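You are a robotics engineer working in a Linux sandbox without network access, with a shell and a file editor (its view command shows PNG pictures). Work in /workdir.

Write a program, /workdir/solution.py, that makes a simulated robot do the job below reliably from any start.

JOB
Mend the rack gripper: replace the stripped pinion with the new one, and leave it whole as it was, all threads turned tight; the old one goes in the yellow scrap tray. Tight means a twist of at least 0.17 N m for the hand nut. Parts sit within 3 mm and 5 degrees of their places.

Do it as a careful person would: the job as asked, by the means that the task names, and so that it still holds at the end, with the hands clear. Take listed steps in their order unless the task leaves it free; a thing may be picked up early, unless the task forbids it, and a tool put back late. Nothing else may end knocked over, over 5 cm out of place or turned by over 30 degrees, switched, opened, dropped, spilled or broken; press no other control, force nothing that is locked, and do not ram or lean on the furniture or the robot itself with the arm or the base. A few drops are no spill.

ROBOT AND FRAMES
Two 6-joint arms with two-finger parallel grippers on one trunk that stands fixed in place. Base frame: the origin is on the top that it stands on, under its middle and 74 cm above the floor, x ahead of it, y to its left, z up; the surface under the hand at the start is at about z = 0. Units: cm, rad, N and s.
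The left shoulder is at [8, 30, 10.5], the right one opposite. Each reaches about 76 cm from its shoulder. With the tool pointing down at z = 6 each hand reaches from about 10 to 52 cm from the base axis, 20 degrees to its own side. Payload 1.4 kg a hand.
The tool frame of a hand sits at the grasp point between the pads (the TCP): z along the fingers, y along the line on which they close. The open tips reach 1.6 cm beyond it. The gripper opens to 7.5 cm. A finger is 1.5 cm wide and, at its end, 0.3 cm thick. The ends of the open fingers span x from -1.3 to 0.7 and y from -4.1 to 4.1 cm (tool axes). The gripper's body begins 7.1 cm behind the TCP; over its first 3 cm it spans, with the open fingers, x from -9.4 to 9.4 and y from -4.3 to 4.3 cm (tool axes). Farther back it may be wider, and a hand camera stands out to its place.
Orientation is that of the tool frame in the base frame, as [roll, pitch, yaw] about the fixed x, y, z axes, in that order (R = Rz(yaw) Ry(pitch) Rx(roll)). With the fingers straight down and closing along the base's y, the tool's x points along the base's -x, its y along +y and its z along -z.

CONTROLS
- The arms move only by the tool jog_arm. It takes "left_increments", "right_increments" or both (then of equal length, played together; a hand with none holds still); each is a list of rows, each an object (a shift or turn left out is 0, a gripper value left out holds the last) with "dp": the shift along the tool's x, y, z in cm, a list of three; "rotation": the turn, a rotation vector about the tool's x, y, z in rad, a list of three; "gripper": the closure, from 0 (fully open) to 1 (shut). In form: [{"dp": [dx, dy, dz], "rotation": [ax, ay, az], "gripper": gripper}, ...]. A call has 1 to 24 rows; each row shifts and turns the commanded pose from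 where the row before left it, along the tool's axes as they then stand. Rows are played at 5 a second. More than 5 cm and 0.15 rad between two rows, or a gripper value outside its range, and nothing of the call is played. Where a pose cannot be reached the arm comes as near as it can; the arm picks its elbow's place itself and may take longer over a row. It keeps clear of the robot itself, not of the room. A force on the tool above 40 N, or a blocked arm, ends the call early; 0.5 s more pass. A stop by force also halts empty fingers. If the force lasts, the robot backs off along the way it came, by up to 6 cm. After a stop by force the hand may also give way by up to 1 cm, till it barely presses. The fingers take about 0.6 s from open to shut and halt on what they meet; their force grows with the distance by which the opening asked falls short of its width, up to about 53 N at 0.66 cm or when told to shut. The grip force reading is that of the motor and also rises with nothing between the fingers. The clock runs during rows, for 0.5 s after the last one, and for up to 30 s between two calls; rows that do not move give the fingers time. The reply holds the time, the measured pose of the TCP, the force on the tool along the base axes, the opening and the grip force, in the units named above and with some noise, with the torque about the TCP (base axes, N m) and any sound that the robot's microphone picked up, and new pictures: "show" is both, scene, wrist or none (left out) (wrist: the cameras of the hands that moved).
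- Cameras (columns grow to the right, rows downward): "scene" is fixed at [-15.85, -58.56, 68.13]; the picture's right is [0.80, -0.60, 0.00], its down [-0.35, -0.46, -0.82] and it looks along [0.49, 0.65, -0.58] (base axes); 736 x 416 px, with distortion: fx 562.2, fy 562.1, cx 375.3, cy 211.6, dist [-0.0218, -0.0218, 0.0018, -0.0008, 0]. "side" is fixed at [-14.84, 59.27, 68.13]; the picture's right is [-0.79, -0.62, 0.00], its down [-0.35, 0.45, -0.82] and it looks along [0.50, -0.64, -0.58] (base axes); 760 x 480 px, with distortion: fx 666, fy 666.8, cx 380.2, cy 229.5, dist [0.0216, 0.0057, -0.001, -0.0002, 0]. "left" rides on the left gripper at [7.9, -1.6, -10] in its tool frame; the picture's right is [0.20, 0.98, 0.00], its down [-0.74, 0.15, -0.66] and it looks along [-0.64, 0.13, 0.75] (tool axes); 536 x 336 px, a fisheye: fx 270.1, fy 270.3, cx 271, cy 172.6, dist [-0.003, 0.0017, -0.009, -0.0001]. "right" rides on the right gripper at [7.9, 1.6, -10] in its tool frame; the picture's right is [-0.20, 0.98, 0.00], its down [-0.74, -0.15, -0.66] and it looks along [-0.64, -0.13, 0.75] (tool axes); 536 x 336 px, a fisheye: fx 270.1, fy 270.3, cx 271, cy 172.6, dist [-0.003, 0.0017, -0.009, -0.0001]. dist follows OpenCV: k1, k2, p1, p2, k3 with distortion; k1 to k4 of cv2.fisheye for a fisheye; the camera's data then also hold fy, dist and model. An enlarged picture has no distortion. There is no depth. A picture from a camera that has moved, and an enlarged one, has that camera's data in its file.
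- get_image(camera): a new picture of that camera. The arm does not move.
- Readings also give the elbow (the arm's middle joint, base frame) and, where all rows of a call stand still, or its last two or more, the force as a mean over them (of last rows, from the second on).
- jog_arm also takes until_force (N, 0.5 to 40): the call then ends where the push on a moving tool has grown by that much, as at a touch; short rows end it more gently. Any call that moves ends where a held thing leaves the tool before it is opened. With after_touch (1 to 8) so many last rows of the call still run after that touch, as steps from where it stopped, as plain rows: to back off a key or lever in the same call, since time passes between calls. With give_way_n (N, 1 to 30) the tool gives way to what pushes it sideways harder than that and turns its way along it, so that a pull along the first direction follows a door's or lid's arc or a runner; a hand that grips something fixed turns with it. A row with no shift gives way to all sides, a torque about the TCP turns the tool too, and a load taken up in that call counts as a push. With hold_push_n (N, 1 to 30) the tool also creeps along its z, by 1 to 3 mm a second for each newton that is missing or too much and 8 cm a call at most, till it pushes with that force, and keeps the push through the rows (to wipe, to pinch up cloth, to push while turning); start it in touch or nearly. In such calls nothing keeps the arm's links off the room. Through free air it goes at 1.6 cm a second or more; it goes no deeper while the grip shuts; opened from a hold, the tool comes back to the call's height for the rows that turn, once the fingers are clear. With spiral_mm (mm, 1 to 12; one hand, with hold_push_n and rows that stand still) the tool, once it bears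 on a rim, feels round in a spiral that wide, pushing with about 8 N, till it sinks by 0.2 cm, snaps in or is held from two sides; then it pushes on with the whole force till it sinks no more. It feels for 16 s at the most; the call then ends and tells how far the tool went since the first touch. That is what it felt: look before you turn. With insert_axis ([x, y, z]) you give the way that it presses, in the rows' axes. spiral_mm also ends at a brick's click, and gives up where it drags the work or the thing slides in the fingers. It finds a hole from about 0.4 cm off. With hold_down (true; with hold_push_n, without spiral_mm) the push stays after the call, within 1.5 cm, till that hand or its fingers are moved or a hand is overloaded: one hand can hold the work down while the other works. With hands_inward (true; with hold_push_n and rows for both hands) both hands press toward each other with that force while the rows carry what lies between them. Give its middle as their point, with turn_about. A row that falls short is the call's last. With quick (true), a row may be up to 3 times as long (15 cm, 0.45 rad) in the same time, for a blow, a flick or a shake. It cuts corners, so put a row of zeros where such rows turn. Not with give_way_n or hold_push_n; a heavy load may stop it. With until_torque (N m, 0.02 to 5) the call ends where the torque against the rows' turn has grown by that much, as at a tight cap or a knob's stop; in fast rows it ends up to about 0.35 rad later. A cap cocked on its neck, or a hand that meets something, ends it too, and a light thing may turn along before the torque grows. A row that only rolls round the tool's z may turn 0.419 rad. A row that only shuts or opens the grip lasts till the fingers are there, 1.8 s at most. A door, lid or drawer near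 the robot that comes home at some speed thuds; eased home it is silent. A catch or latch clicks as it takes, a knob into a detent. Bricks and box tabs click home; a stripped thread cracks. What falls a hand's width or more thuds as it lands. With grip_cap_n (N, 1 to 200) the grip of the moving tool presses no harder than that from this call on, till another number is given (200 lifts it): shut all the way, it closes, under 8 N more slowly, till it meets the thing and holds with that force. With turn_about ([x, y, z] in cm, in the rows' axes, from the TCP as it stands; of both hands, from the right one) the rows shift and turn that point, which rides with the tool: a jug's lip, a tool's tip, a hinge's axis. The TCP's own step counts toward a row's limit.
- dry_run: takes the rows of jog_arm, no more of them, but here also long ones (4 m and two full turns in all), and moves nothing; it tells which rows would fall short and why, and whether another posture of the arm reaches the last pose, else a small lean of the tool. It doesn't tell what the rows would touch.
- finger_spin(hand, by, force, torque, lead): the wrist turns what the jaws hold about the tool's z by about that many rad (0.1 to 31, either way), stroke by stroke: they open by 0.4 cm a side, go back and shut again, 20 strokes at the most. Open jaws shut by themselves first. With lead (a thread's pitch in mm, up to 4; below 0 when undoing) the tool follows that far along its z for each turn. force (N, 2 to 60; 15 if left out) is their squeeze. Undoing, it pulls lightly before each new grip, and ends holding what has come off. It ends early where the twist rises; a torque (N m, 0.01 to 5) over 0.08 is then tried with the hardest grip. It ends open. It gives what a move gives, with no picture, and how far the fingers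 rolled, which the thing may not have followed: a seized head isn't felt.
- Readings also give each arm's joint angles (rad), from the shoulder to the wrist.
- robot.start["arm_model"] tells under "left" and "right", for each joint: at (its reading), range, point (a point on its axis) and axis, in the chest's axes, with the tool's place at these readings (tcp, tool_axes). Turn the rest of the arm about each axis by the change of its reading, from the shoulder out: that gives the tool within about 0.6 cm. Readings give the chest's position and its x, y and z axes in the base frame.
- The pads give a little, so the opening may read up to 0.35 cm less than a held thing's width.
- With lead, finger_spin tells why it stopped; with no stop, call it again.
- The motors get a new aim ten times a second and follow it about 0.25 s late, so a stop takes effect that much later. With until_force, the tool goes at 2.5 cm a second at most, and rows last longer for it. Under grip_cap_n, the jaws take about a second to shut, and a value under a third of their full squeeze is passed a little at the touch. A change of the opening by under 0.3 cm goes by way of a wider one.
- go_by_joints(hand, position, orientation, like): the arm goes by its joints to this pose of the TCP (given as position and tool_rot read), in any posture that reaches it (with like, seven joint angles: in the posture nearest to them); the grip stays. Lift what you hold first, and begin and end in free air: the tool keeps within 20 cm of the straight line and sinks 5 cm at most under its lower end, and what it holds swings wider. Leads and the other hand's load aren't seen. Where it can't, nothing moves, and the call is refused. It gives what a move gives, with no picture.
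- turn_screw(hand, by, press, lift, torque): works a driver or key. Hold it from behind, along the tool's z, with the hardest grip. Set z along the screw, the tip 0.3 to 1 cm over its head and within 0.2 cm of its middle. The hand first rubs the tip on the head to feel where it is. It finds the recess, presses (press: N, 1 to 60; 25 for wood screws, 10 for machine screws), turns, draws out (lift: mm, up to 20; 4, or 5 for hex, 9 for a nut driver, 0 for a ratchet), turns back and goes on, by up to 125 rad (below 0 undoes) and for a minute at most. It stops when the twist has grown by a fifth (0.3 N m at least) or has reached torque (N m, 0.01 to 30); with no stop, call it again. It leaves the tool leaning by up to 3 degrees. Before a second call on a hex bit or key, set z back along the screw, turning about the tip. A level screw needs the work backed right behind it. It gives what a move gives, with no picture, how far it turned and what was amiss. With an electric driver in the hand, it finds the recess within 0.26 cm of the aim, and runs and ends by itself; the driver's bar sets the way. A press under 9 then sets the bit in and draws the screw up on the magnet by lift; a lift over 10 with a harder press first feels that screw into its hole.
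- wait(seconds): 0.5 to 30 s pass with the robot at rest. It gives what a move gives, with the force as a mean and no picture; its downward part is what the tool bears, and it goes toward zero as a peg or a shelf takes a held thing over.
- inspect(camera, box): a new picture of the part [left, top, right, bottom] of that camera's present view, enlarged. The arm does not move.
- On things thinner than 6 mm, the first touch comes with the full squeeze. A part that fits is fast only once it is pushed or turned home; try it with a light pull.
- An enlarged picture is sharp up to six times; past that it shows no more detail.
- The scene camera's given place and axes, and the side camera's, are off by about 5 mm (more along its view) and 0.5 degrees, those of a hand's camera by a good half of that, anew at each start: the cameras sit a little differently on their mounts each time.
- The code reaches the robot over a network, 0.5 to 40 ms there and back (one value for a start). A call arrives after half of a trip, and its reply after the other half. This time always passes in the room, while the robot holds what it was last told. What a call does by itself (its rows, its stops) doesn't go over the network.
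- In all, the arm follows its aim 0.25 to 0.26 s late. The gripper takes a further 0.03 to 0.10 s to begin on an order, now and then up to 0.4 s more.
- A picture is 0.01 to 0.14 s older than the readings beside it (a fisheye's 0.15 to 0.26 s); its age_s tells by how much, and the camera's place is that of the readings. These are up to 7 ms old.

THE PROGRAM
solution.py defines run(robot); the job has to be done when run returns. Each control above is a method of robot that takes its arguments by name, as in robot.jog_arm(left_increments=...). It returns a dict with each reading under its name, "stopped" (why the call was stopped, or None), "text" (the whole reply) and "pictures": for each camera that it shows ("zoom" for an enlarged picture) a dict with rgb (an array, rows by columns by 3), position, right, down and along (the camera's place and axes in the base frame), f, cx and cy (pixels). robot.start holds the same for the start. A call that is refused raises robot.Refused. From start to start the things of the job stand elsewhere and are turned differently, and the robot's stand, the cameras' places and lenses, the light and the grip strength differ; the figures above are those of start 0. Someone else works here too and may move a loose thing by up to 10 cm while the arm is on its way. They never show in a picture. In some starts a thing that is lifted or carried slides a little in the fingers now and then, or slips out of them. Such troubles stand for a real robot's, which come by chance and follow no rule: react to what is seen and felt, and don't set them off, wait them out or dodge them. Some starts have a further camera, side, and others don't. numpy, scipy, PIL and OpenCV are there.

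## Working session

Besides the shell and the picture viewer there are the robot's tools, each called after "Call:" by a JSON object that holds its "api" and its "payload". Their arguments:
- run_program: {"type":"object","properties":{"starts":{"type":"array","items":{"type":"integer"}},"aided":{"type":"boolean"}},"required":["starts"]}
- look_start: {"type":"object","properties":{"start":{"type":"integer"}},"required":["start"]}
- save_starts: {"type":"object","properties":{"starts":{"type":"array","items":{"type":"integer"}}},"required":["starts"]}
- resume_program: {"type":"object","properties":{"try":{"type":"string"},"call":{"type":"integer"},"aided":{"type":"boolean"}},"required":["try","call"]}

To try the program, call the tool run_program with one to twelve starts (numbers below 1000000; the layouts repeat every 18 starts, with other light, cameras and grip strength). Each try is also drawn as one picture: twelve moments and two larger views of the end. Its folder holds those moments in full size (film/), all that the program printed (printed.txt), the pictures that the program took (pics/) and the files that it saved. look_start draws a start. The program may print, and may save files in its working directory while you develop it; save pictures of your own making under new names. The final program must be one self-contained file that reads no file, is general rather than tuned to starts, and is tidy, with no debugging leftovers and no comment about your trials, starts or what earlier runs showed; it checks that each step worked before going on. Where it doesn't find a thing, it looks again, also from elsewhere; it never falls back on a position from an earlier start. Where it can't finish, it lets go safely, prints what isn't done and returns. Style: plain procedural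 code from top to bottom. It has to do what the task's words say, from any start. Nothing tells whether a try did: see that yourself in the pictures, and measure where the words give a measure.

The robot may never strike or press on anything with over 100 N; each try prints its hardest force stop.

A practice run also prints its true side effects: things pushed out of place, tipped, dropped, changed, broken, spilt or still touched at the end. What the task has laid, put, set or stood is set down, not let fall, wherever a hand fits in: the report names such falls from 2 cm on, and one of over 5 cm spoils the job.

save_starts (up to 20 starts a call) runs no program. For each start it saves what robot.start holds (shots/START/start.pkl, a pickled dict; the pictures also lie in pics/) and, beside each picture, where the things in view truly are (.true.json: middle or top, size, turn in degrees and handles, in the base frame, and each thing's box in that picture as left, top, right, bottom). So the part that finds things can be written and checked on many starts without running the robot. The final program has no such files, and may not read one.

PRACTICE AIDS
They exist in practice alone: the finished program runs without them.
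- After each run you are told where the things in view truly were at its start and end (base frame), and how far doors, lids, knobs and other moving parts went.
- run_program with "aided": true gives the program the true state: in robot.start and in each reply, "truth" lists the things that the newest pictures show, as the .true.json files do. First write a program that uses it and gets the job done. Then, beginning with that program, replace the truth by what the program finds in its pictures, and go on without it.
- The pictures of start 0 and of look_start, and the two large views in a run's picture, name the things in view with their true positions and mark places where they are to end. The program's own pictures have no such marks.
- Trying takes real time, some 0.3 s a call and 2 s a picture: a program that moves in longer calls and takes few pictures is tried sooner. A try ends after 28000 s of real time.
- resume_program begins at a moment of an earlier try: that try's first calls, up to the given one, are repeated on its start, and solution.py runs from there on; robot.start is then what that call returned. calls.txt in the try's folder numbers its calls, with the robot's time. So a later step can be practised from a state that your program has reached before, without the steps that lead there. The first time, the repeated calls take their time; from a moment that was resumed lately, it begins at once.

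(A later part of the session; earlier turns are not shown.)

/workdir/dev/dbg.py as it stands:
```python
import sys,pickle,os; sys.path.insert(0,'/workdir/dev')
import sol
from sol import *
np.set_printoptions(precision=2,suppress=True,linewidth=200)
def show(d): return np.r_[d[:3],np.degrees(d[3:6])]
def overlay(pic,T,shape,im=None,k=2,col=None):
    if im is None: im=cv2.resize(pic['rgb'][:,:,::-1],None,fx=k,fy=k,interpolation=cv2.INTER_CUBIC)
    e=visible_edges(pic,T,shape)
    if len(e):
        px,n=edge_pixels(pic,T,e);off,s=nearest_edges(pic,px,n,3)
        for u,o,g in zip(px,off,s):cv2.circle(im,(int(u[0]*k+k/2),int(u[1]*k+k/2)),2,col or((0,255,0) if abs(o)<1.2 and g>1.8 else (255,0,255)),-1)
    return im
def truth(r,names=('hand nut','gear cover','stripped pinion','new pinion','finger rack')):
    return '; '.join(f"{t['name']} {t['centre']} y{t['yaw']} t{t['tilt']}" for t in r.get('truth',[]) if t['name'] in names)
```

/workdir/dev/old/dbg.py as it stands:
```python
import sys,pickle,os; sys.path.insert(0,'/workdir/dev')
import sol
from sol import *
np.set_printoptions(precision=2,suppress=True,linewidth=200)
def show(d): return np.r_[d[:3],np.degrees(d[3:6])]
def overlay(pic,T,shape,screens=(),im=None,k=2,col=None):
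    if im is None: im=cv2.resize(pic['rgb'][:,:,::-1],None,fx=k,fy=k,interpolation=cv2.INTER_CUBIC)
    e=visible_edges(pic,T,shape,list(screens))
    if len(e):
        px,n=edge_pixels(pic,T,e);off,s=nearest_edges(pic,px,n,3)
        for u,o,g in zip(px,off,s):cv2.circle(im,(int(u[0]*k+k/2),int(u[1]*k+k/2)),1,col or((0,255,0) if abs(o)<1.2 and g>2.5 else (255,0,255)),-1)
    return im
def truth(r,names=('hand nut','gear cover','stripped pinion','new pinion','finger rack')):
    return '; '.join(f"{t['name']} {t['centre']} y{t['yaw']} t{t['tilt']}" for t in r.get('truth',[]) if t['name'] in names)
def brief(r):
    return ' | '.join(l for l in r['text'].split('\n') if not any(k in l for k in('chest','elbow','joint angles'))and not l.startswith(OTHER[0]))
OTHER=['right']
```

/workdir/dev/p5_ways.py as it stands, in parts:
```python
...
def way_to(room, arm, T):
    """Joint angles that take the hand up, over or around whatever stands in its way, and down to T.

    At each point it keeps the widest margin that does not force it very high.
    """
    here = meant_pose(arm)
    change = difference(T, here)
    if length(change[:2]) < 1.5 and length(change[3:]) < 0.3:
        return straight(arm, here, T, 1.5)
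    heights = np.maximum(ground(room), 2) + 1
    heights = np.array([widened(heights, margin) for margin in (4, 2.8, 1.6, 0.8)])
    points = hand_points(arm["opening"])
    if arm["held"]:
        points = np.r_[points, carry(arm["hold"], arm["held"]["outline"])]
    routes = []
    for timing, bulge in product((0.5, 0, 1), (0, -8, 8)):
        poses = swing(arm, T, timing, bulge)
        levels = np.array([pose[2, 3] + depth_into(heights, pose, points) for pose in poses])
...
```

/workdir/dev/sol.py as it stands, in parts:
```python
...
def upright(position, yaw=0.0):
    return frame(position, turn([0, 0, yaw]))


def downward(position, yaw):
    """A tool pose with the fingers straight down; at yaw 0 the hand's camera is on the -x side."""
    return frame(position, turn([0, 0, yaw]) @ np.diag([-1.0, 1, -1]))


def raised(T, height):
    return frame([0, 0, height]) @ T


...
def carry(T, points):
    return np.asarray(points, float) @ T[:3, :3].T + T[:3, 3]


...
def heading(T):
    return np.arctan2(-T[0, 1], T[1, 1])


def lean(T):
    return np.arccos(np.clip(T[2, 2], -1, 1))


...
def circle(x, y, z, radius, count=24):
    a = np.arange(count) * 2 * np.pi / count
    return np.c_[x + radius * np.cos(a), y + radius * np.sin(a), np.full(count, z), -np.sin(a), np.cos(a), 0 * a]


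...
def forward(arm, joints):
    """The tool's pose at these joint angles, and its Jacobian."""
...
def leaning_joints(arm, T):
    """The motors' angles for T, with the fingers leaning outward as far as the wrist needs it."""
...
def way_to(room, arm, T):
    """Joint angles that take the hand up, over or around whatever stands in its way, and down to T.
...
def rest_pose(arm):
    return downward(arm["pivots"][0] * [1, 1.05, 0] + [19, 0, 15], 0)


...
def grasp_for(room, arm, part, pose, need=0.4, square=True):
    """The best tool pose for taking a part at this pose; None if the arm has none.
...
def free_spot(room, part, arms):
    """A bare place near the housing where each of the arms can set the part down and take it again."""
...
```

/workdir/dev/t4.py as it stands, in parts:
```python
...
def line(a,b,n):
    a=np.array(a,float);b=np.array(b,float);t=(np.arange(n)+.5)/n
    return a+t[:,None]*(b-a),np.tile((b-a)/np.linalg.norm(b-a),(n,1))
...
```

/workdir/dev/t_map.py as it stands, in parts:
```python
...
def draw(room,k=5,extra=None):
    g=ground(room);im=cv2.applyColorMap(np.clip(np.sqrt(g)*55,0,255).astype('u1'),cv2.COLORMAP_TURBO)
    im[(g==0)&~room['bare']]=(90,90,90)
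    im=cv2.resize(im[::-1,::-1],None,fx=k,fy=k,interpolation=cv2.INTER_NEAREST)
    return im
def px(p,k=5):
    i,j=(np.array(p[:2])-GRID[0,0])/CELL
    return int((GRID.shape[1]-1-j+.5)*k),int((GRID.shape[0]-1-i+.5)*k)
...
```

```bash
cd /workdir/dev; cat > t_r.py <<'E'
from t_map import *
import glob,time
ims=[]
def rooms(run):return sorted(int(f.split('room')[-1][:-4]) for f in glob.glob(f'../runs/{run}/room*.pkl'))
def load(run,n):return pickle.load(open(f'../runs/{run}/room{n}.pkl','rb'))
def plot(im,room,arm,T):
    t=time.time();w=way_to(room,arm,T);t=time.time()-t
    for j in w:
        P=forward(arm,j+arm['offsets'])[0];cv2.circle(im,px(P[:3,3],3),2,(255,255,255),-1)
        cv2.line(im,px(P[:3,3],3),px(carry(P,[-9.4,0,-7]),3),(200,200,200),1)
    print('rows',len(w),'%.2fs'%t,np.array([forward(arm,j+arm['offsets'])[0][2,3] for j in w]).round(0))
room=load('019_start17',158);new=room['parts'][4];im=draw(room,3)
for kind in [(0.4, True), (0.4, False), (0, False), (-3, False)]:
    for arm in room['arms'].values():
        t=time.time();g=grasp_for(room,arm,new,new['pose'],*kind)
        print(kind,arm['hand'],None if g is None else (g[:3,3],np.degrees(heading(g)).round(),180-np.degrees(lean(g)).round()),'%.1fs'%(time.time()-t))
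        if g is not None and kind==(0.4,True):plot(im,room,arm,raised(g,2))
ims.append(im)
room=load('019_start3',rooms('019_start3')[2]);arm=room['arms']['right'];p=free_spot(room,room['parts'][2],[arm]);print(p[:3,3]);im=draw(room,3);plot(im,room,arm,grasp_for(room,arm,room['parts'][2],p));ims.append(im)
room=load('019_start0',121);arm=room['arms']['right'];im=draw(room,3)
arm['meant']=leaning_joints(arm,downward([27.66,3.94,10.8],np.radians(-2.7)));arm['opening']=1.5
plot(im,room,arm,downward([41.1,-21.94,10.2],0));ims.append(im)
room=load('019_start16',224);arm=room['arms']['left'];room['arms']['right']['held']=None;room['parts'][4]['pose']=upright([14.75,1.26,0]);im=draw(room,3)
arm['meant']=arm['joints']=leaning_joints(arm,downward([14.75,1.25,5.06],np.radians(-49.5)));arm['opening']=2.8
plot(im,room,arm,rest_pose(arm));ims.append(im)
cv2.imwrite('../v/a.png',np.vstack([np.hstack(ims[:2]),np.hstack(ims[2:])]))
E
python3 t_r.py
```

```text
(0.4, True) left None 0.1s
(0.4, True) right None 0.1s
(0.4, False) left (array([7.97, 0.5 , 3.06]), np.float64(-61.0), np.float64(18.0)) 0.2s
(0.4, False) right (array([7.88, 0.94, 3.1 ]), np.float64(67.0), np.float64(9.0)) 0.5s
(0, False) left (array([7.9 , 0.64, 3.1 ]), np.float64(-61.0), np.float64(9.0)) 0.3s
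(0, False) right (array([7.88, 0.94, 3.1 ]), np.float64(67.0), np.float64(9.0)) 0.5s
(-3, False) left (array([7.9 , 0.64, 3.1 ]), np.float64(-61.0), np.float64(9.0)) 0.3s
(-3, False) right (array([7.88, 0.94, 3.1 ]), np.float64(67.0), np.float64(9.0)) 0.5s
[ 28.8 -32.    0. ]
rows 27 0.25s [ 5.  7.  8.  8. 10. 12. 12. 12. 12. 12. 11. 11. 10.  8.  8.  8.  8.  8.  8.  8.  8.  8.  8.  8.  6.  4.  2.]
rows 24 0.25s [12. 12. 12. 12. 12. 12. 12. 12. 12. 10. 10. 10. 10. 10. 10. 10. 10. 10. 10. 10. 10. 10. 10. 10.]
rows 29 0.31s [ 7.  7.  8.  8.  8.  8.  8.  8.  8.  8.  8.  8.  8.  8.  8.  8.  8.  8.  8.  8.  8.  8.  8.  8.  8. 10. 12. 13. 15.]
```

View /workdir/v/a.png

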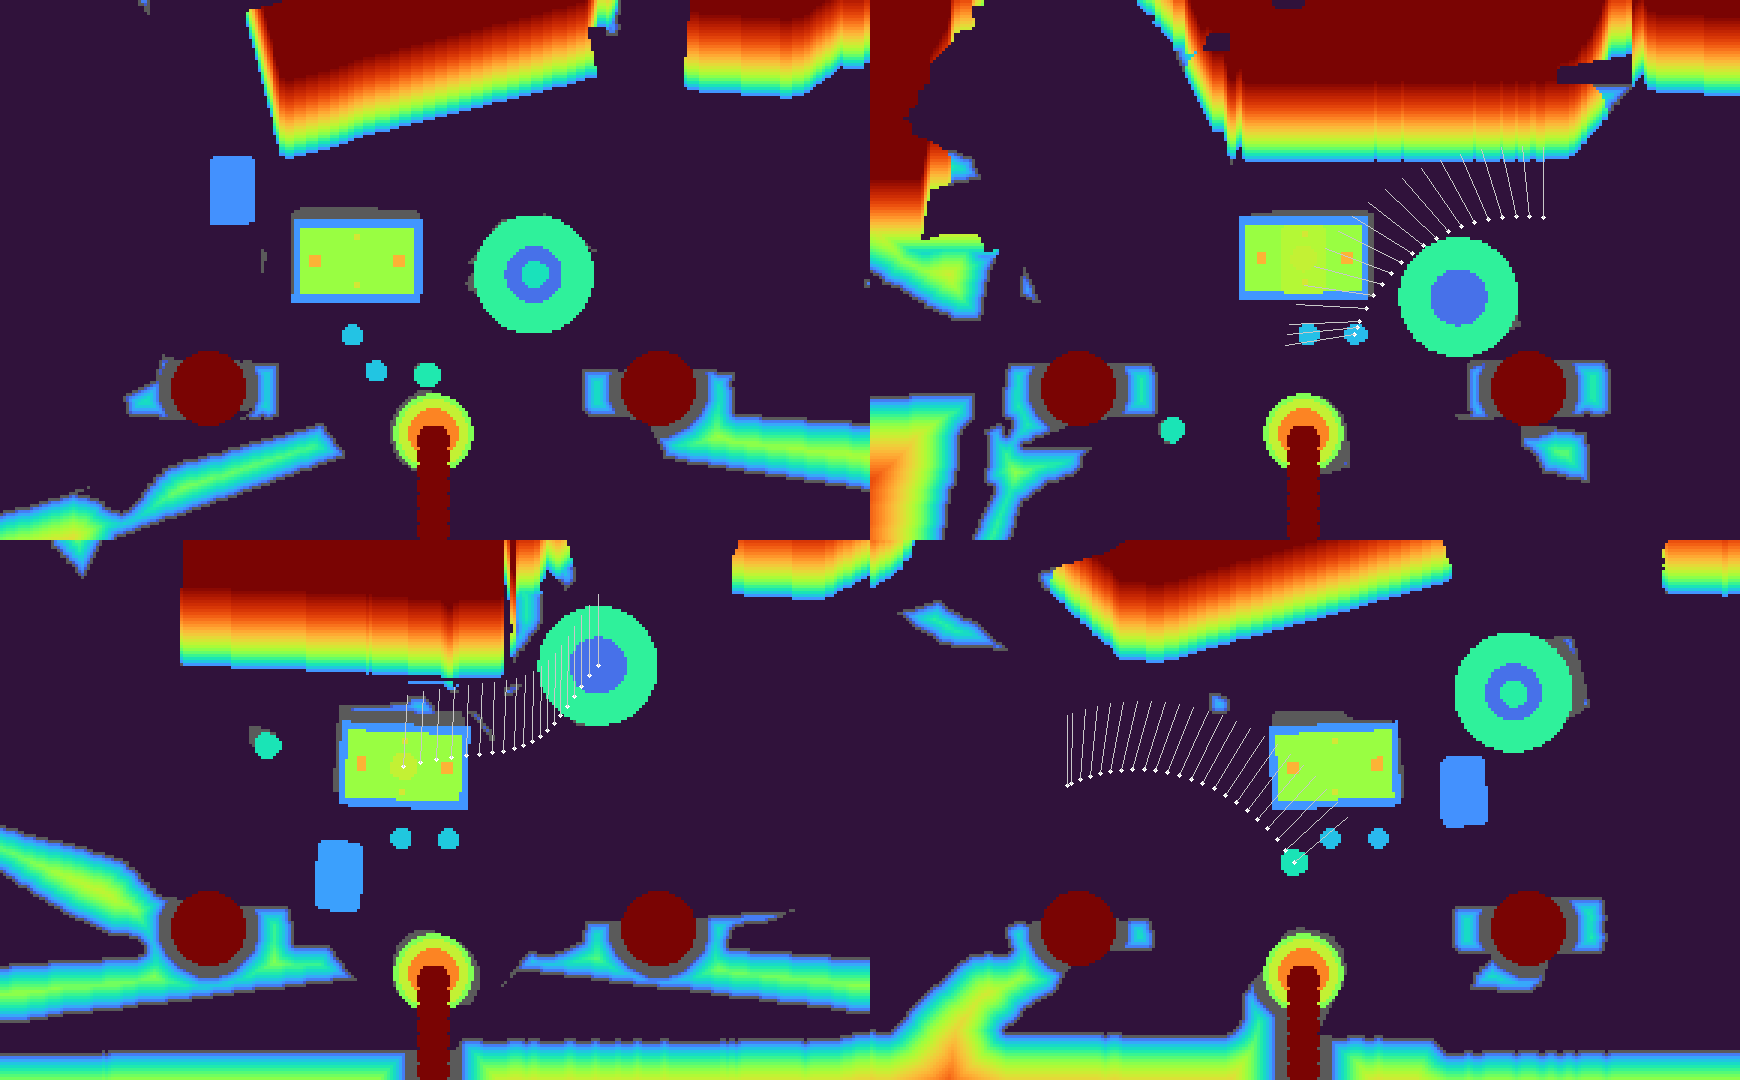

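```bash
cd /workdir; sed -i 's/np.maximum(ground(room), 2) + 1$/np.maximum(ground(room), 2) + 1.5/' dev/p5_ways.py; grep -n -B24 -A3 '!!!!! the hand' runs/019_start11/log.txt | cut -c1-200; grep -n "racks\|RACKS" runs/019_start11/log.txt | cut -c1-200
```

```text
125-118   246     glide left [14.82 -2.02  1.8 ] y-53.1 t179.9 err [ 0.02  0.19  0.11  0.37 -0.31 -0.22] F[0.8, -1.0, 0.1] Mz0.0 o5.47 g52.6
126-120   249     glide left [14.82 -2.02  3.42] y-53.1 t179.9 err [ 0.03  0.24 -0.11  0.79 -0.1  -0.11] F[0.4, 0.4, -0.5] Mz-0.04 o6.3 g0.0
127-121   249   sight left cover True q0.75 [14.87 -1.73  0.12] y-53.5 t0.0 true [15.9, -0.2, 0.4] y-141 t0
128-121   249 ===== take_off cover real 433
129-123   249   tray spot 2.8 [ 31.26 -18.58   0.4 ] y-0.0 t0.0
130-123   249   tray spot 5.5 [ 31.1 -16.7   0.4] y-0.0 t0.0
131-123   249 pick_up right stripped pinion -3 True
132-125   257     travel left [25.   31.49 15.  ] y-0.0 t180.0 err [-0.34  0.06 -0.09  0.27  0.43  0.2 ]
133-127   263     travel right [22.64 -2.68 15.5 ] y58.7 t166.8 err [-0.09 -0.05 -0.22 -0.27  0.2  -0.12]
134-128   263 calibrated right q0.61 [28.99  7.75  0.  ] y-1.7 t0.0 [29.0, 10.0, 3.6] y-90 t0 [-43.78 -30.96  30.13  85.91  39.65  18.67]
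135-130   269     travel right [28.99  7.75 12.8 ] y-27.4 t180.0 err [ 0.42  0.36  0.27  1.25 -0.97 -0.07]
136-131   269   bearings q0.77 [-0.07 -0.5  -0.72  2.4   1.    1.72] err [ 0.43  0.36  0.28  1.23 -1.   -0.07]
137-132   273     arrive right [28.99  7.75  8.8 ] y-53.1 t180.0 err [-0.21 -0.14 -0.07 -0.72  0.76  0.43]
138-133   273   bearings q0.81 [ 0.18  0.56  0.08 -1.09 -1.02 -0.23] err [-0.21 -0.15 -0.08 -0.74  0.76  0.43]
139-134   277     arrive right [28.99  7.75  8.8 ] y-27.4 t180.0 err [-0.06 -0.16 -0.21 -0.12  0.24 -0.1 ]
140-135   277   bearings q0.75 [-0.07 -0.2  -0.05  1.31  0.93  0.38] err [-0.07 -0.16 -0.21 -0.12  0.24 -0.1 ]
141-136   280     arrive right [28.99  7.75  8.8 ] y-27.4 t180.0 err [-0.02  0.04  0.55  0.25 -0.37 -0.11]
142-137   280   bearings q0.75 [-0.07 -0.12  0.05  0.45  0.09  0.15] err [-0.02  0.05  0.55  0.25 -0.37 -0.11]
143-138   284     arrive right [28.99  7.75  8.8 ] y-53.1 t180.0 err [-0.14 -0.05 -0.28 -0.2   0.43 -0.09]
144-139   284   bearings q0.82 [ 0.22  0.4   0.08 -1.8  -1.08 -0.5 ] err [-0.14 -0.05 -0.28 -0.2   0.43 -0.09]
145-140   287     arrive right [28.99  7.75  8.8 ] y-27.4 t180.0 err [ 0.15  0.02 -0.12 -0.02 -0.17 -0.09]
146-141   287   bearings q0.77 [-0.06 -0.26 -0.06  1.48  0.95  0.44] err [ 0.15  0.02 -0.12 -0.02 -0.17 -0.09]
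147-142   291     arrive right [28.99  7.75  8.8 ] y-53.1 t180.0 err [-0.08  0.03  0.15 -0.28  0.15  0.22]
148-143   291   bearings q0.82 [ 0.11  0.27  0.11 -1.33 -0.98 -0.45] err [-0.09  0.02  0.15 -0.29  0.15  0.22]
149:143   291 !!!!! the hand does not settle over the stripped pinion | nuts [18.3, 9.1, 0.7] y138 t0; [17.6, 15.5, 0.7] y-123 t0 | cover [15.9, -0.2, 0.4] y-141 t0 | old [29.0, 10.0, 5.3] y-78 t0 | n
150-143   291 ===== trouble real 485
151-145   294     glide right [29.11  8.03 13.  ] y-53.6 t178.4 err [ 0.11  0.03 -0.1   0.06 -0.52  0.17] F[2.1, 3.1, 1.5] Mz-0.01 o3.64 g0.0
152-147   294   tray spot 5.0 [ 31.64 -16.     0.4 ] y-0.0 t0.0
1:  1     0 RACKS [29.7, 11.8, 7.0] y-90 t0; [28.3, 8.2, 7.0] y90 t0
24: 24    34 racks [0.01 0.  ] [29.7, 11.8, 7.0] y-90 t0; [28.3, 8.2, 7.0] y90 t0
36: 36    55 RACKS [29.7, 11.8, 7.0] y-90 t0; [28.3, 8.1, 7.0] y90 t0
43: 42    76 RACKS [29.7, 11.9, 7.0] y-90 t0; [28.3, 8.1, 7.0] y90 t0
46: 44    84 RACKS [29.7, 12.0, 7.0] y-90 t0; [28.3, 8.0, 7.0] y90 t0
54: 51   109 RACKS [29.7, 12.0, 7.0] y-90 t0; [28.2, 8.0, 7.0] y90 t0
77: 72   140 RACKS [29.7, 12.0, 7.0] y-90 t0; [28.3, 8.0, 7.0] y90 t0
85: 79   165 RACKS [29.7, 12.0, 7.0] y-89 t0; [28.3, 7.9, 7.0] y90 t0
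87: 80   169 RACKS [29.7, 12.0, 7.0] y-90 t0; [28.3, 7.9, 7.0] y90 t0
187:182   351 racks [0.23 0.23] [29.7, 12.0, 7.0] y-90 t0; [28.3, 7.9, 7.0] y90 t0
193:189   362 RACKS [29.7, 12.0, 7.0] y-90 t0; [28.3, 8.1, 7.0] y90 t0
194:190   363 RACKS [29.7, 12.0, 7.0] y-90 t0; [28.3, 8.3, 7.0] y90 t0
198:195   369 racks [ 0.24 -0.14] [29.7, 12.0, 7.0] y-90 t0; [28.3, 8.3, 7.0] y90 t0
204:203   380 RACKS [29.7, 11.9, 7.0] y-90 t0; [28.3, 8.3, 7.0] y90 t0
208:208   386 racks [ 0.13 -0.15] [29.7, 11.9, 7.0] y-90 t0; [28.3, 8.3, 7.0] y90 t0
217:221   404 racks [ 0.12 -0.18] [29.7, 11.9, 7.0] y-90 t0; [28.3, 8.3, 7.0] y90 t0
223:229   416 RACKS [29.7, 11.9, 7.0] y-90 t0; [28.3, 8.2, 7.0] y90 t0
225:231   418 !!!!! the racks do not go back to their places | nuts [18.3, 9.1, 0.7] y138 t0; [17.6, 15.5, 0.7] y-123 t0 | cover [15.9, -0.2, 0.4] y-141 t0 | old [31.7, -13.6, 1.6] y-63 t0 | new [28.7
229:236   424 racks [ 0.12 -0.05] [29.7, 11.9, 7.0] y-90 t0; [28.3, 8.2, 7.0] y90 t0
230:236   424 ===== square_racks  real 644
347:353   624 RACKS [29.7, 11.8, 7.0] y-90 t0; [28.3, 8.2, 7.0] y90 t0
357:361   648 RACKS [29.8, 11.8, 7.0] y-90 t0; [28.3, 8.2, 7.0] y90 t0
389:390   685 RACKS [29.7, 11.9, 7.0] y-90 t0; [28.3, 8.2, 7.0] y90 t0
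395:394   696 RACKS [29.7, 11.8, 7.0] y-90 t0; [28.3, 8.2, 7.0] y90 t0
430:424   778 racks [ 0.09 -0.05] [29.7, 11.8, 7.0] y-90 t0; [28.3, 8.2, 7.0] y90 t0
431:424   778 ===== square_racks  real 1132
434:425   784 END Done. | nuts [25.7, 10.0, 6.6] y105 t0; [32.3, 10.0, 6.6] y-150 t0 | cover [29.1, 10.0, 5.6] y-89 t0 | old [31.7, -13.6, 1.6] y-63 t0 | new [29.0, 10.0, 5.3] y14 t0 | racks [29.7, 11
```

```bash
cd /workdir; for s in 0 5 7 10 11 13 14 15 25; do echo "-- $s"; grep -B3 "===== fit_" runs/019_start$s/log.txt | grep "noted\|sight" | cut -c10-150 | awk '/noted/{n=$0; sub(/.*off place/,"",n); t=$0; sub(/.*\] y[-0-9.]* /,"",t); sub(/ off.*/,"",t)} /sight/{print $3,$4,$5,$6,$7,n,t}' | tr '\n' ';'; echo; grep -c '!!!!!' runs/019_start$s/log.txt; grep END runs/019_start$s/log.txt | cut -c1-300; done
```

```text
-- 0
new pinion True q0.92 [27.66  [-0.    0.01  0.11] t0.3;cover True q0.81 [27.66 3.94  [0.07 0.03 0.06] t0.5;far nut True q0.86 [30.95  [-0.03 -0.02  0.06] t0.5;near nut True q0.90 [24.36  [0.   0.05 0.14] t1.2;
0
318   622 END Done. | nuts [25.7, 5.0, 6.6] y-98 t0; [32.3, 5.0, 6.6] y-48 t0 | cover [29.0, 5.0, 5.6] y-89 t0 | old [41.0, -22.4, 1.6] y-87 t0 | new [29.1, 5.0, 5.3] y-141 t0 | racks [29.7, 6.8, 7.0] y-89 t0; [28.3, 3.2, 7.0] y90 t0 | H [29.0, 5.0, 3.6] y-90 t0
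-- 5
new pinion True q0.90 [23.85  [-0.02 -0.    0.11] t0.2;cover True q0.65 [23.85 -4.56  [ 0.04 -0.03  0.05] t0.5;far nut True q0.86 [27.15  [-0.    0.03  0.05] t0.8;near nut True q0.88 [20.55  [-0.04  0.03  0.  ] t0.8;
0
333   631 END Done. | nuts [20.7, -5.0, 6.6] y33 t0; [27.3, -5.0, 6.6] y30 t0 | cover [24.1, -5.1, 5.6] y-90 t0 | old [23.7, -36.2, 1.6] y-90 t0 | new [24.1, -5.0, 5.3] y37 t0 | racks [24.7, -3.2, 7.0] y-90 t0; [23.3, -6.8, 7.0] y90 t0 | H [24.0, -5.0, 3.6] y-90 t0
-- 7
new pinion True q0.90 [28.5  [-0.03  0.04  0.06] t0.3;cover True q0.72 [28.5 4.94  [-0.01  0.03  0.14] t1.8;far nut True q0.85 [31.8  [-0.01 -0.04  0.13] t1.0;near nut True q0.87 [25.2  [ 0.   -0.03  0.05] t0.4;
0
299   585 END Done. | nuts [25.7, 5.0, 6.6] y47 t0; [32.3, 5.0, 6.6] y-146 t0 | cover [29.1, 5.0, 5.6] y-89 t0 | old [31.1, -25.7, 1.6] y-89 t0 | new [29.1, 5.0, 5.3] y-88 t0 | racks [29.8, 6.8, 7.0] y-90 t0; [28.3, 3.1, 7.0] y90 t0 | H [29.0, 5.0, 3.6] y-90 t0
-- 10
new pinion True q0.92 [27.33  [-0.02  0.03  0.12] t0.2;cover True q0.75 [27.33 3.8  [0.06 0.05 0.06] t0.6;far nut True q0.86 [30.63  [0.   0.05 0.  ] t0.2;near nut True q0.85 [24.03  [ 0.01 -0.02  0.03] t0.2;
0
343   663 END Done. | nuts [25.8, 5.0, 6.6] y-99 t0; [32.4, 5.0, 6.6] y-135 t0 | cover [29.1, 5.0, 5.6] y-90 t0 | old [21.7, -18.6, 1.6] y-93 t0 | new [29.1, 5.0, 5.3] y90 t0 | racks [29.8, 6.8, 7.0] y-90 t0; [28.3, 3.2, 7.0] y90 t0 | H [29.1, 5.0, 3.6] y-90 t0
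-- 11
new pinion True q0.91 [28.99  [-0.06  0.06  0.12] t0.2;cover True q0.73 [28.99 7.75  [-0.04  0.07  0.05] t0.6;far nut True q0.89 [32.29  [ 0.   -0.02  0.01] t0.2;near nut True q0.89 [25.7  [-0.    0.04  0.1 ] t0.8;
2
425   784 END Done. | nuts [25.7, 10.0, 6.6] y105 t0; [32.3, 10.0, 6.6] y-150 t0 | cover [29.1, 10.0, 5.6] y-89 t0 | old [31.7, -13.6, 1.6] y-63 t0 | new [29.0, 10.0, 5.3] y14 t0 | racks [29.7, 11.8, 7.0] y-90 t0; [28.3, 8.2, 7.0] y90 t0 | H [29.0, 10.0, 3.6] y-90 t0
-- 13
new pinion True q0.93 [28.22  [-0.02  0.06  0.1 ] t0.3;cover True q0.70 [28.22 4.  [ 0.   -0.02  0.05] t0.3;far nut True q0.89 [31.52  [-0.01 -0.02  0.09] t0.8;near nut True q0.85 [24.93  [-0.03 -0.04 -0.03] t1.0;
0
288   573 END Done. | nuts [25.8, 5.1, 6.6] y47 t0; [32.4, 5.0, 6.6] y-36 t0 | cover [29.1, 5.0, 5.6] y-89 t0 | old [19.7, -18.9, 1.6] y-88 t0 | new [29.1, 5.0, 5.3] y13 t0 | racks [29.8, 6.9, 7.0] y-91 t0; [28.4, 3.3, 7.0] y90 t0 | H [29.1, 5.0, 3.6] y-90 t0
-- 14
new pinion True q0.90 [28.8  [-0.02  0.02  0.11] t0.2;cover True q0.70 [28.8 8.76  [0.03 0.07 0.09] t0.8;far nut True q0.86 [32.1  [ 0.01 -0.02  0.02] t0.1;near nut True q0.85 [25.51  [-0.    0.05 -0.02] t0.1;
0
345   637 END Done. | nuts [25.8, 10.0, 6.6] y-42 t0; [32.4, 10.0, 6.6] y68 t0 | cover [29.1, 10.0, 5.6] y-89 t0 | old [23.4, -16.7, 1.6] y-114 t0 | new [29.1, 10.0, 5.3] y164 t0 | racks [29.8, 11.8, 7.0] y-90 t0; [28.3, 8.3, 7.0] y90 t0 | H [29.1, 10.0, 3.6] y-90 t0
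-- 15
new pinion True q0.93 [26.29  [0.01 0.06 0.09] t0.8;cover True q0.69 [26.29 5.13  [0.04 0.01 0.03] t0.4;far nut True q0.85 [29.59  [-0.03  0.    0.06] t0.3;near nut True q0.87 [23.  [ 0.02  0.03 -0.02] t0.6;
0
293   563 END Done. | nuts [20.7, 4.9, 6.6] y114 t0; [27.3, 5.0, 6.6] y-139 t0 | cover [24.0, 5.0, 5.6] y-90 t0 | old [15.0, -13.8, 1.6] y-91 t0 | new [24.0, 4.9, 5.3] y-145 t0 | racks [24.7, 6.7, 7.0] y-90 t0; [23.3, 3.2, 7.0] y90 t0 | H [24.0, 5.0, 3.6] y-90 t0
-- 25
new pinion True q0.92 [28.36  [-0.01  0.02  0.08] t0.4;cover True q0.81 [28.36 4.76  [0.05 0.03 0.05] t0.3;far nut True q0.86 [31.65  [-0.03 -0.01  0.07] t1.0;near nut True q0.90 [25.06  [ 0.04 -0.01  0.08] t1.2;
0
322   614 END Done. | nuts [25.8, 5.0, 6.6] y-49 t0; [32.4, 5.0, 6.6] y-140 t0 | cover [29.1, 5.1, 5.6] y-90 t0 | old [32.1, -25.6, 1.6] y-87 t0 | new [29.1, 5.1, 5.3] y-90 t0 | racks [29.7, 6.8, 7.0] y-89 t0; [28.4, 3.3, 7.0] y90 t0 | H [29.1, 5.0, 3.6] y-90 t0
```

```bash
cd /workdir; for s in 0 5 7 10 11 13 14 15 25 16 17; do echo "-- $s"; grep -B12 "===== scrap" runs/019_start$s/log.txt | grep "tray spot\|sight" | cut -c1-150;  grep "THING scrap" runs/019_start$s/log.txt | cut -c1-100; done; ls runs/019_start11/pics | grep "right.png" | tr '\n' ' '
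```

```text
-- 0
140   290   tray spot 4.4 [ 38.37 -22.26   0.4 ] y-0.0 t0.0
150   301   sight right stripped pinion True q0.73 [ 38.17 -22.35  -0.24] y0.6 t0.0 true [41.0, -22.4, 1.6] y-87 t0
  1     0 THING scrap tray [40.2, -21.9, 1.5] y-51 t0
-- 5
147   289   tray spot 4.6 [ 24.33 -35.56   0.4 ] y-0.0 t0.0
155   298   sight right stripped pinion True q0.72 [ 24.22 -35.6    0.25] y1.6 t0.0 true [23.7, -36.2, 1.6] y-90 t0
  1     0 THING scrap tray [23.6, -35.0, 1.5] y-120 t0
-- 7
134   278   tray spot 4.6 [ 29.96 -25.64   0.4 ] y-0.0 t0.0
144   288   sight right stripped pinion True q0.74 [ 29.8  -25.67  -0.19] y-0.7 t0.0 true [31.1, -25.7, 1.6] y-89 t0
  1     0 THING scrap tray [31.3, -25.7, 1.5] y-109 t0
-- 10
155   308   sight right stripped pinion True q0.74 [ 19.03 -19.69  -2.17] y-3.8 t0.0 true [21.7, -18.6, 1.6] y-93 t0
  1     0 THING scrap tray [21.6, -21.4, 1.5] y-82 t0
-- 11
167   329   tray spot 3.4 [ 28.57 -16.11   0.4 ] y-0.0 t0.0
177   341   sight right stripped pinion True q0.73 [ 28.49 -16.03  -0.91] y26.1 t0.0 true [31.7, -13.6, 1.6] y-63 t0
  1     0 THING scrap tray [32.1, -17.1, 1.5] y-56 t0
-- 13
145   285   sight right stripped pinion True q0.79 [ 18.85 -20.27  -0.91] y-1.3 t0.0 true [19.7, -18.9, 1.6] y-88 t0
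  1     0 THING scrap tray [18.9, -17.3, 1.5] y-75 t0
-- 14
136   274   tray spot 5.0 [ 22.47 -18.07   0.4 ] y-0.0 t0.0
144   284   sight right stripped pinion True q0.80 [ 22.53 -18.05  -0.23] y-25.8 t0.0 true [23.4, -16.7, 1.6] y-114 t0
  1     0 THING scrap tray [24.0, -15.8, 1.5] y-126 t0
-- 15
133   258   tray spot 3.8 [ 17.28 -13.92   0.4 ] y-0.0 t0.0
140   266   sight left stripped pinion True q0.72 [ 17.17 -13.8    0.81] y-0.2 t0.0 true [15.0, -13.8, 1.6] y-91 t0
  1     0 THING scrap tray [15.7, -12.6, 1.5] y-64 t0
-- 25
142   290   tray spot 4.7 [ 30.23 -25.49   0.4 ] y-0.0 t0.0
153   302   sight right stripped pinion True q0.67 [ 30.17 -25.53  -0.58] y0.8 t0.0 true [32.1, -25.6, 1.6] y-87 t0
  1     0 THING scrap tray [31.3, -25.7, 1.5] y-109 t0
-- 16
136   269   tray spot 4.6 [ 37.5 -28.    0.4] y-0.0 t0.0
143   277   sight right stripped pinion True q0.77 [ 37.35 -28.03   0.42] y-2.6 t0.0 true [38.1, -29.4, 1.6] y-95 t0
  1     0 THING scrap tray [38.4, -30.8, 1.5] y-77 t0
-- 17
134   272   tray spot 4.2 [ 21.2  -13.38   0.4 ] y-0.0 t0.0
143   282   sight right stripped pinion True q0.82 [ 21.2  -13.5   -0.07] y-25.3 t0.0 true [21.2, -13.4, 1.6] y-115 t0
  1     0 THING scrap tray [20.9, -12.0, 1.5] y-125 t0
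000_right.png 198_right.png 200_right.png 211_right.png 
```

```bash
cd /workdir; python3 - <<'E'
import re,glob,numpy as np
rows=[]
for f in sorted(glob.glob('runs/01[6-9]_start*/log.txt')):
    H=None
    for l in open(f):
        m=re.search(r'calibrated \w+ q\S+ \[(.*?)\]',l)
        if m:H=np.array(m.group(1).split(),float)
        m=re.search(r'sight (left|right) (.*) True q\S+ \[(.*?)\]',l)
        if m and H is not None:
            p=np.array(m.group(3).split(),float)
            if p[2]<3.5:
                b=np.array([6,30 if m.group(1)=='left' else -30])
                rows.append((np.linalg.norm(p[:2]-b)-np.linalg.norm(H[:2]-b),p[2]-(0.4 if 'strip' in m.group(2) else 0),f,m.group(2)))
r=np.array([x[:2] for x in rows])
for a in range(-28,20,4):
    k=(r[:,0]>=a)&(r[:,0]<a+4)
    if k.any():print(a,k.sum(),r[k,1].min().round(2),np.median(r[k,1]).round(2),r[k,1].max().round(2))
print(sorted(rows,key=lambda x:-x[1])[:6])
E
grep -A9 "^143 .*hold\|^14[4-9] .*hold" runs/019_start10/log.txt | cut -c1-170 | head -24
```

```text
-28 6 -1.31 0.67 1.23
-24 4 -2.57 -0.47 0.42
-20 6 -1.31 -0.35 -0.1
-16 49 -1.03 -0.03 0.26
-12 63 -0.22 0.04 0.29
-8 71 -0.64 0.13 0.59
-4 67 -0.18 0.17 0.45
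0 29 -0.2 0.19 0.36
8 8 0.0 0.23 0.41
12 5 0.4 0.41 0.41
16 2 0.32 0.49 0.66
[(np.float64(-24.273370681646142), np.float64(1.23), 'runs/018_start2/log.txt', 'stripped pinion'), (np.float64(-24.75466736605961), np.float64(0.74), 'runs/018_start5/log.txt', 'new pinion'), (np.float64(-24.71003892865322), np.float64(0.69), 'runs/018_start5/log.txt', 'new pinion'), (np.float64(16.595514441539514), np.float64(0.66), 'runs/018_start12/log.txt', 'stripped pinion'), (np.float64(-24.05318574098805), np.float64(0.65), 'runs/018_start5/log.txt', 'new pinion'), (np.float64(-7.3469228343849196), np.float64(0.59), 'runs/018_start5/log.txt', 'new pinion')]
145   297   hold True q0.65 [ 0.11 -0.01 -0.   -0.03  0.08  3.75] [ 19.02 -19.65   1.56] y-4.1 t0.2 true [21.5, -18.7, 5.4] y-93 t1
146   300     glide right [ 19.23 -19.72   3.28] y-25.5 t179.9 err [-0.1   0.    0.09 -0.17 -0.07 -0.03] F[0.0, 0.5, 0.1] Mz0.02 o1.39 g53.9
147   301     glide right [ 19.23 -19.72   3.03] y-25.5 t179.9 err [-0.13 -0.05 -0.   -0.2   0.01 -0.15] F[-0.6, -0.4, 0.1] Mz-0.03 o1.39 g54.6
148   302     glide right [ 19.23 -19.72   2.78] y-25.5 t179.9 err [-0.12 -0.04  0.02 -0.22  0.14 -0.14] F[0.1, 0.8, 1.2] Mz-0.01 o1.39 g53.9
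149   303     glide right [ 19.23 -19.72   2.53] y-25.5 t179.9 err [-0.08  0.    0.06 -0.32  0.17 -0.14] F[-0.6, 0.1, 2.0] Mz-0.01 o1.39 g54.4
150   304     glide right [ 19.23 -19.72   2.28] y-25.5 t179.9 err [-0.06  0.    0.02 -0.32  0.17 -0.14] F[0.0, -0.1, 0.7] Mz-0.04 o1.39 g54.0
151   305     glide right [ 19.23 -19.72   2.03] y-25.5 t179.9 err [-0.05  0.03  0.06 -0.28  0.28 -0.13] F[-0.3, -0.6, -0.1] Mz0.0 o1.39 g53.6
152   306     glide right [ 19.23 -19.72   2.04] y-25.5 t179.9 err [-0.16  0.01 -0.04 -0.36  0.37 -0.01] F[1.1, -0.3, 1.3] Mz0.04 o1.39 g53.7
154   308     glide right [ 19.23 -19.72   3.67] y-25.5 t179.9 err [-0.35 -0.09 -0.09 -0.11  0.22 -0.14] F[0.0, -0.3, -1.1] Mz-0.01 o2.79 g0.0
155   308   sight right stripped pinion True q0.74 [ 19.03 -19.69  -2.17] y-3.8 t0.0 true [21.7, -18.6, 1.6] y-93 t0
```

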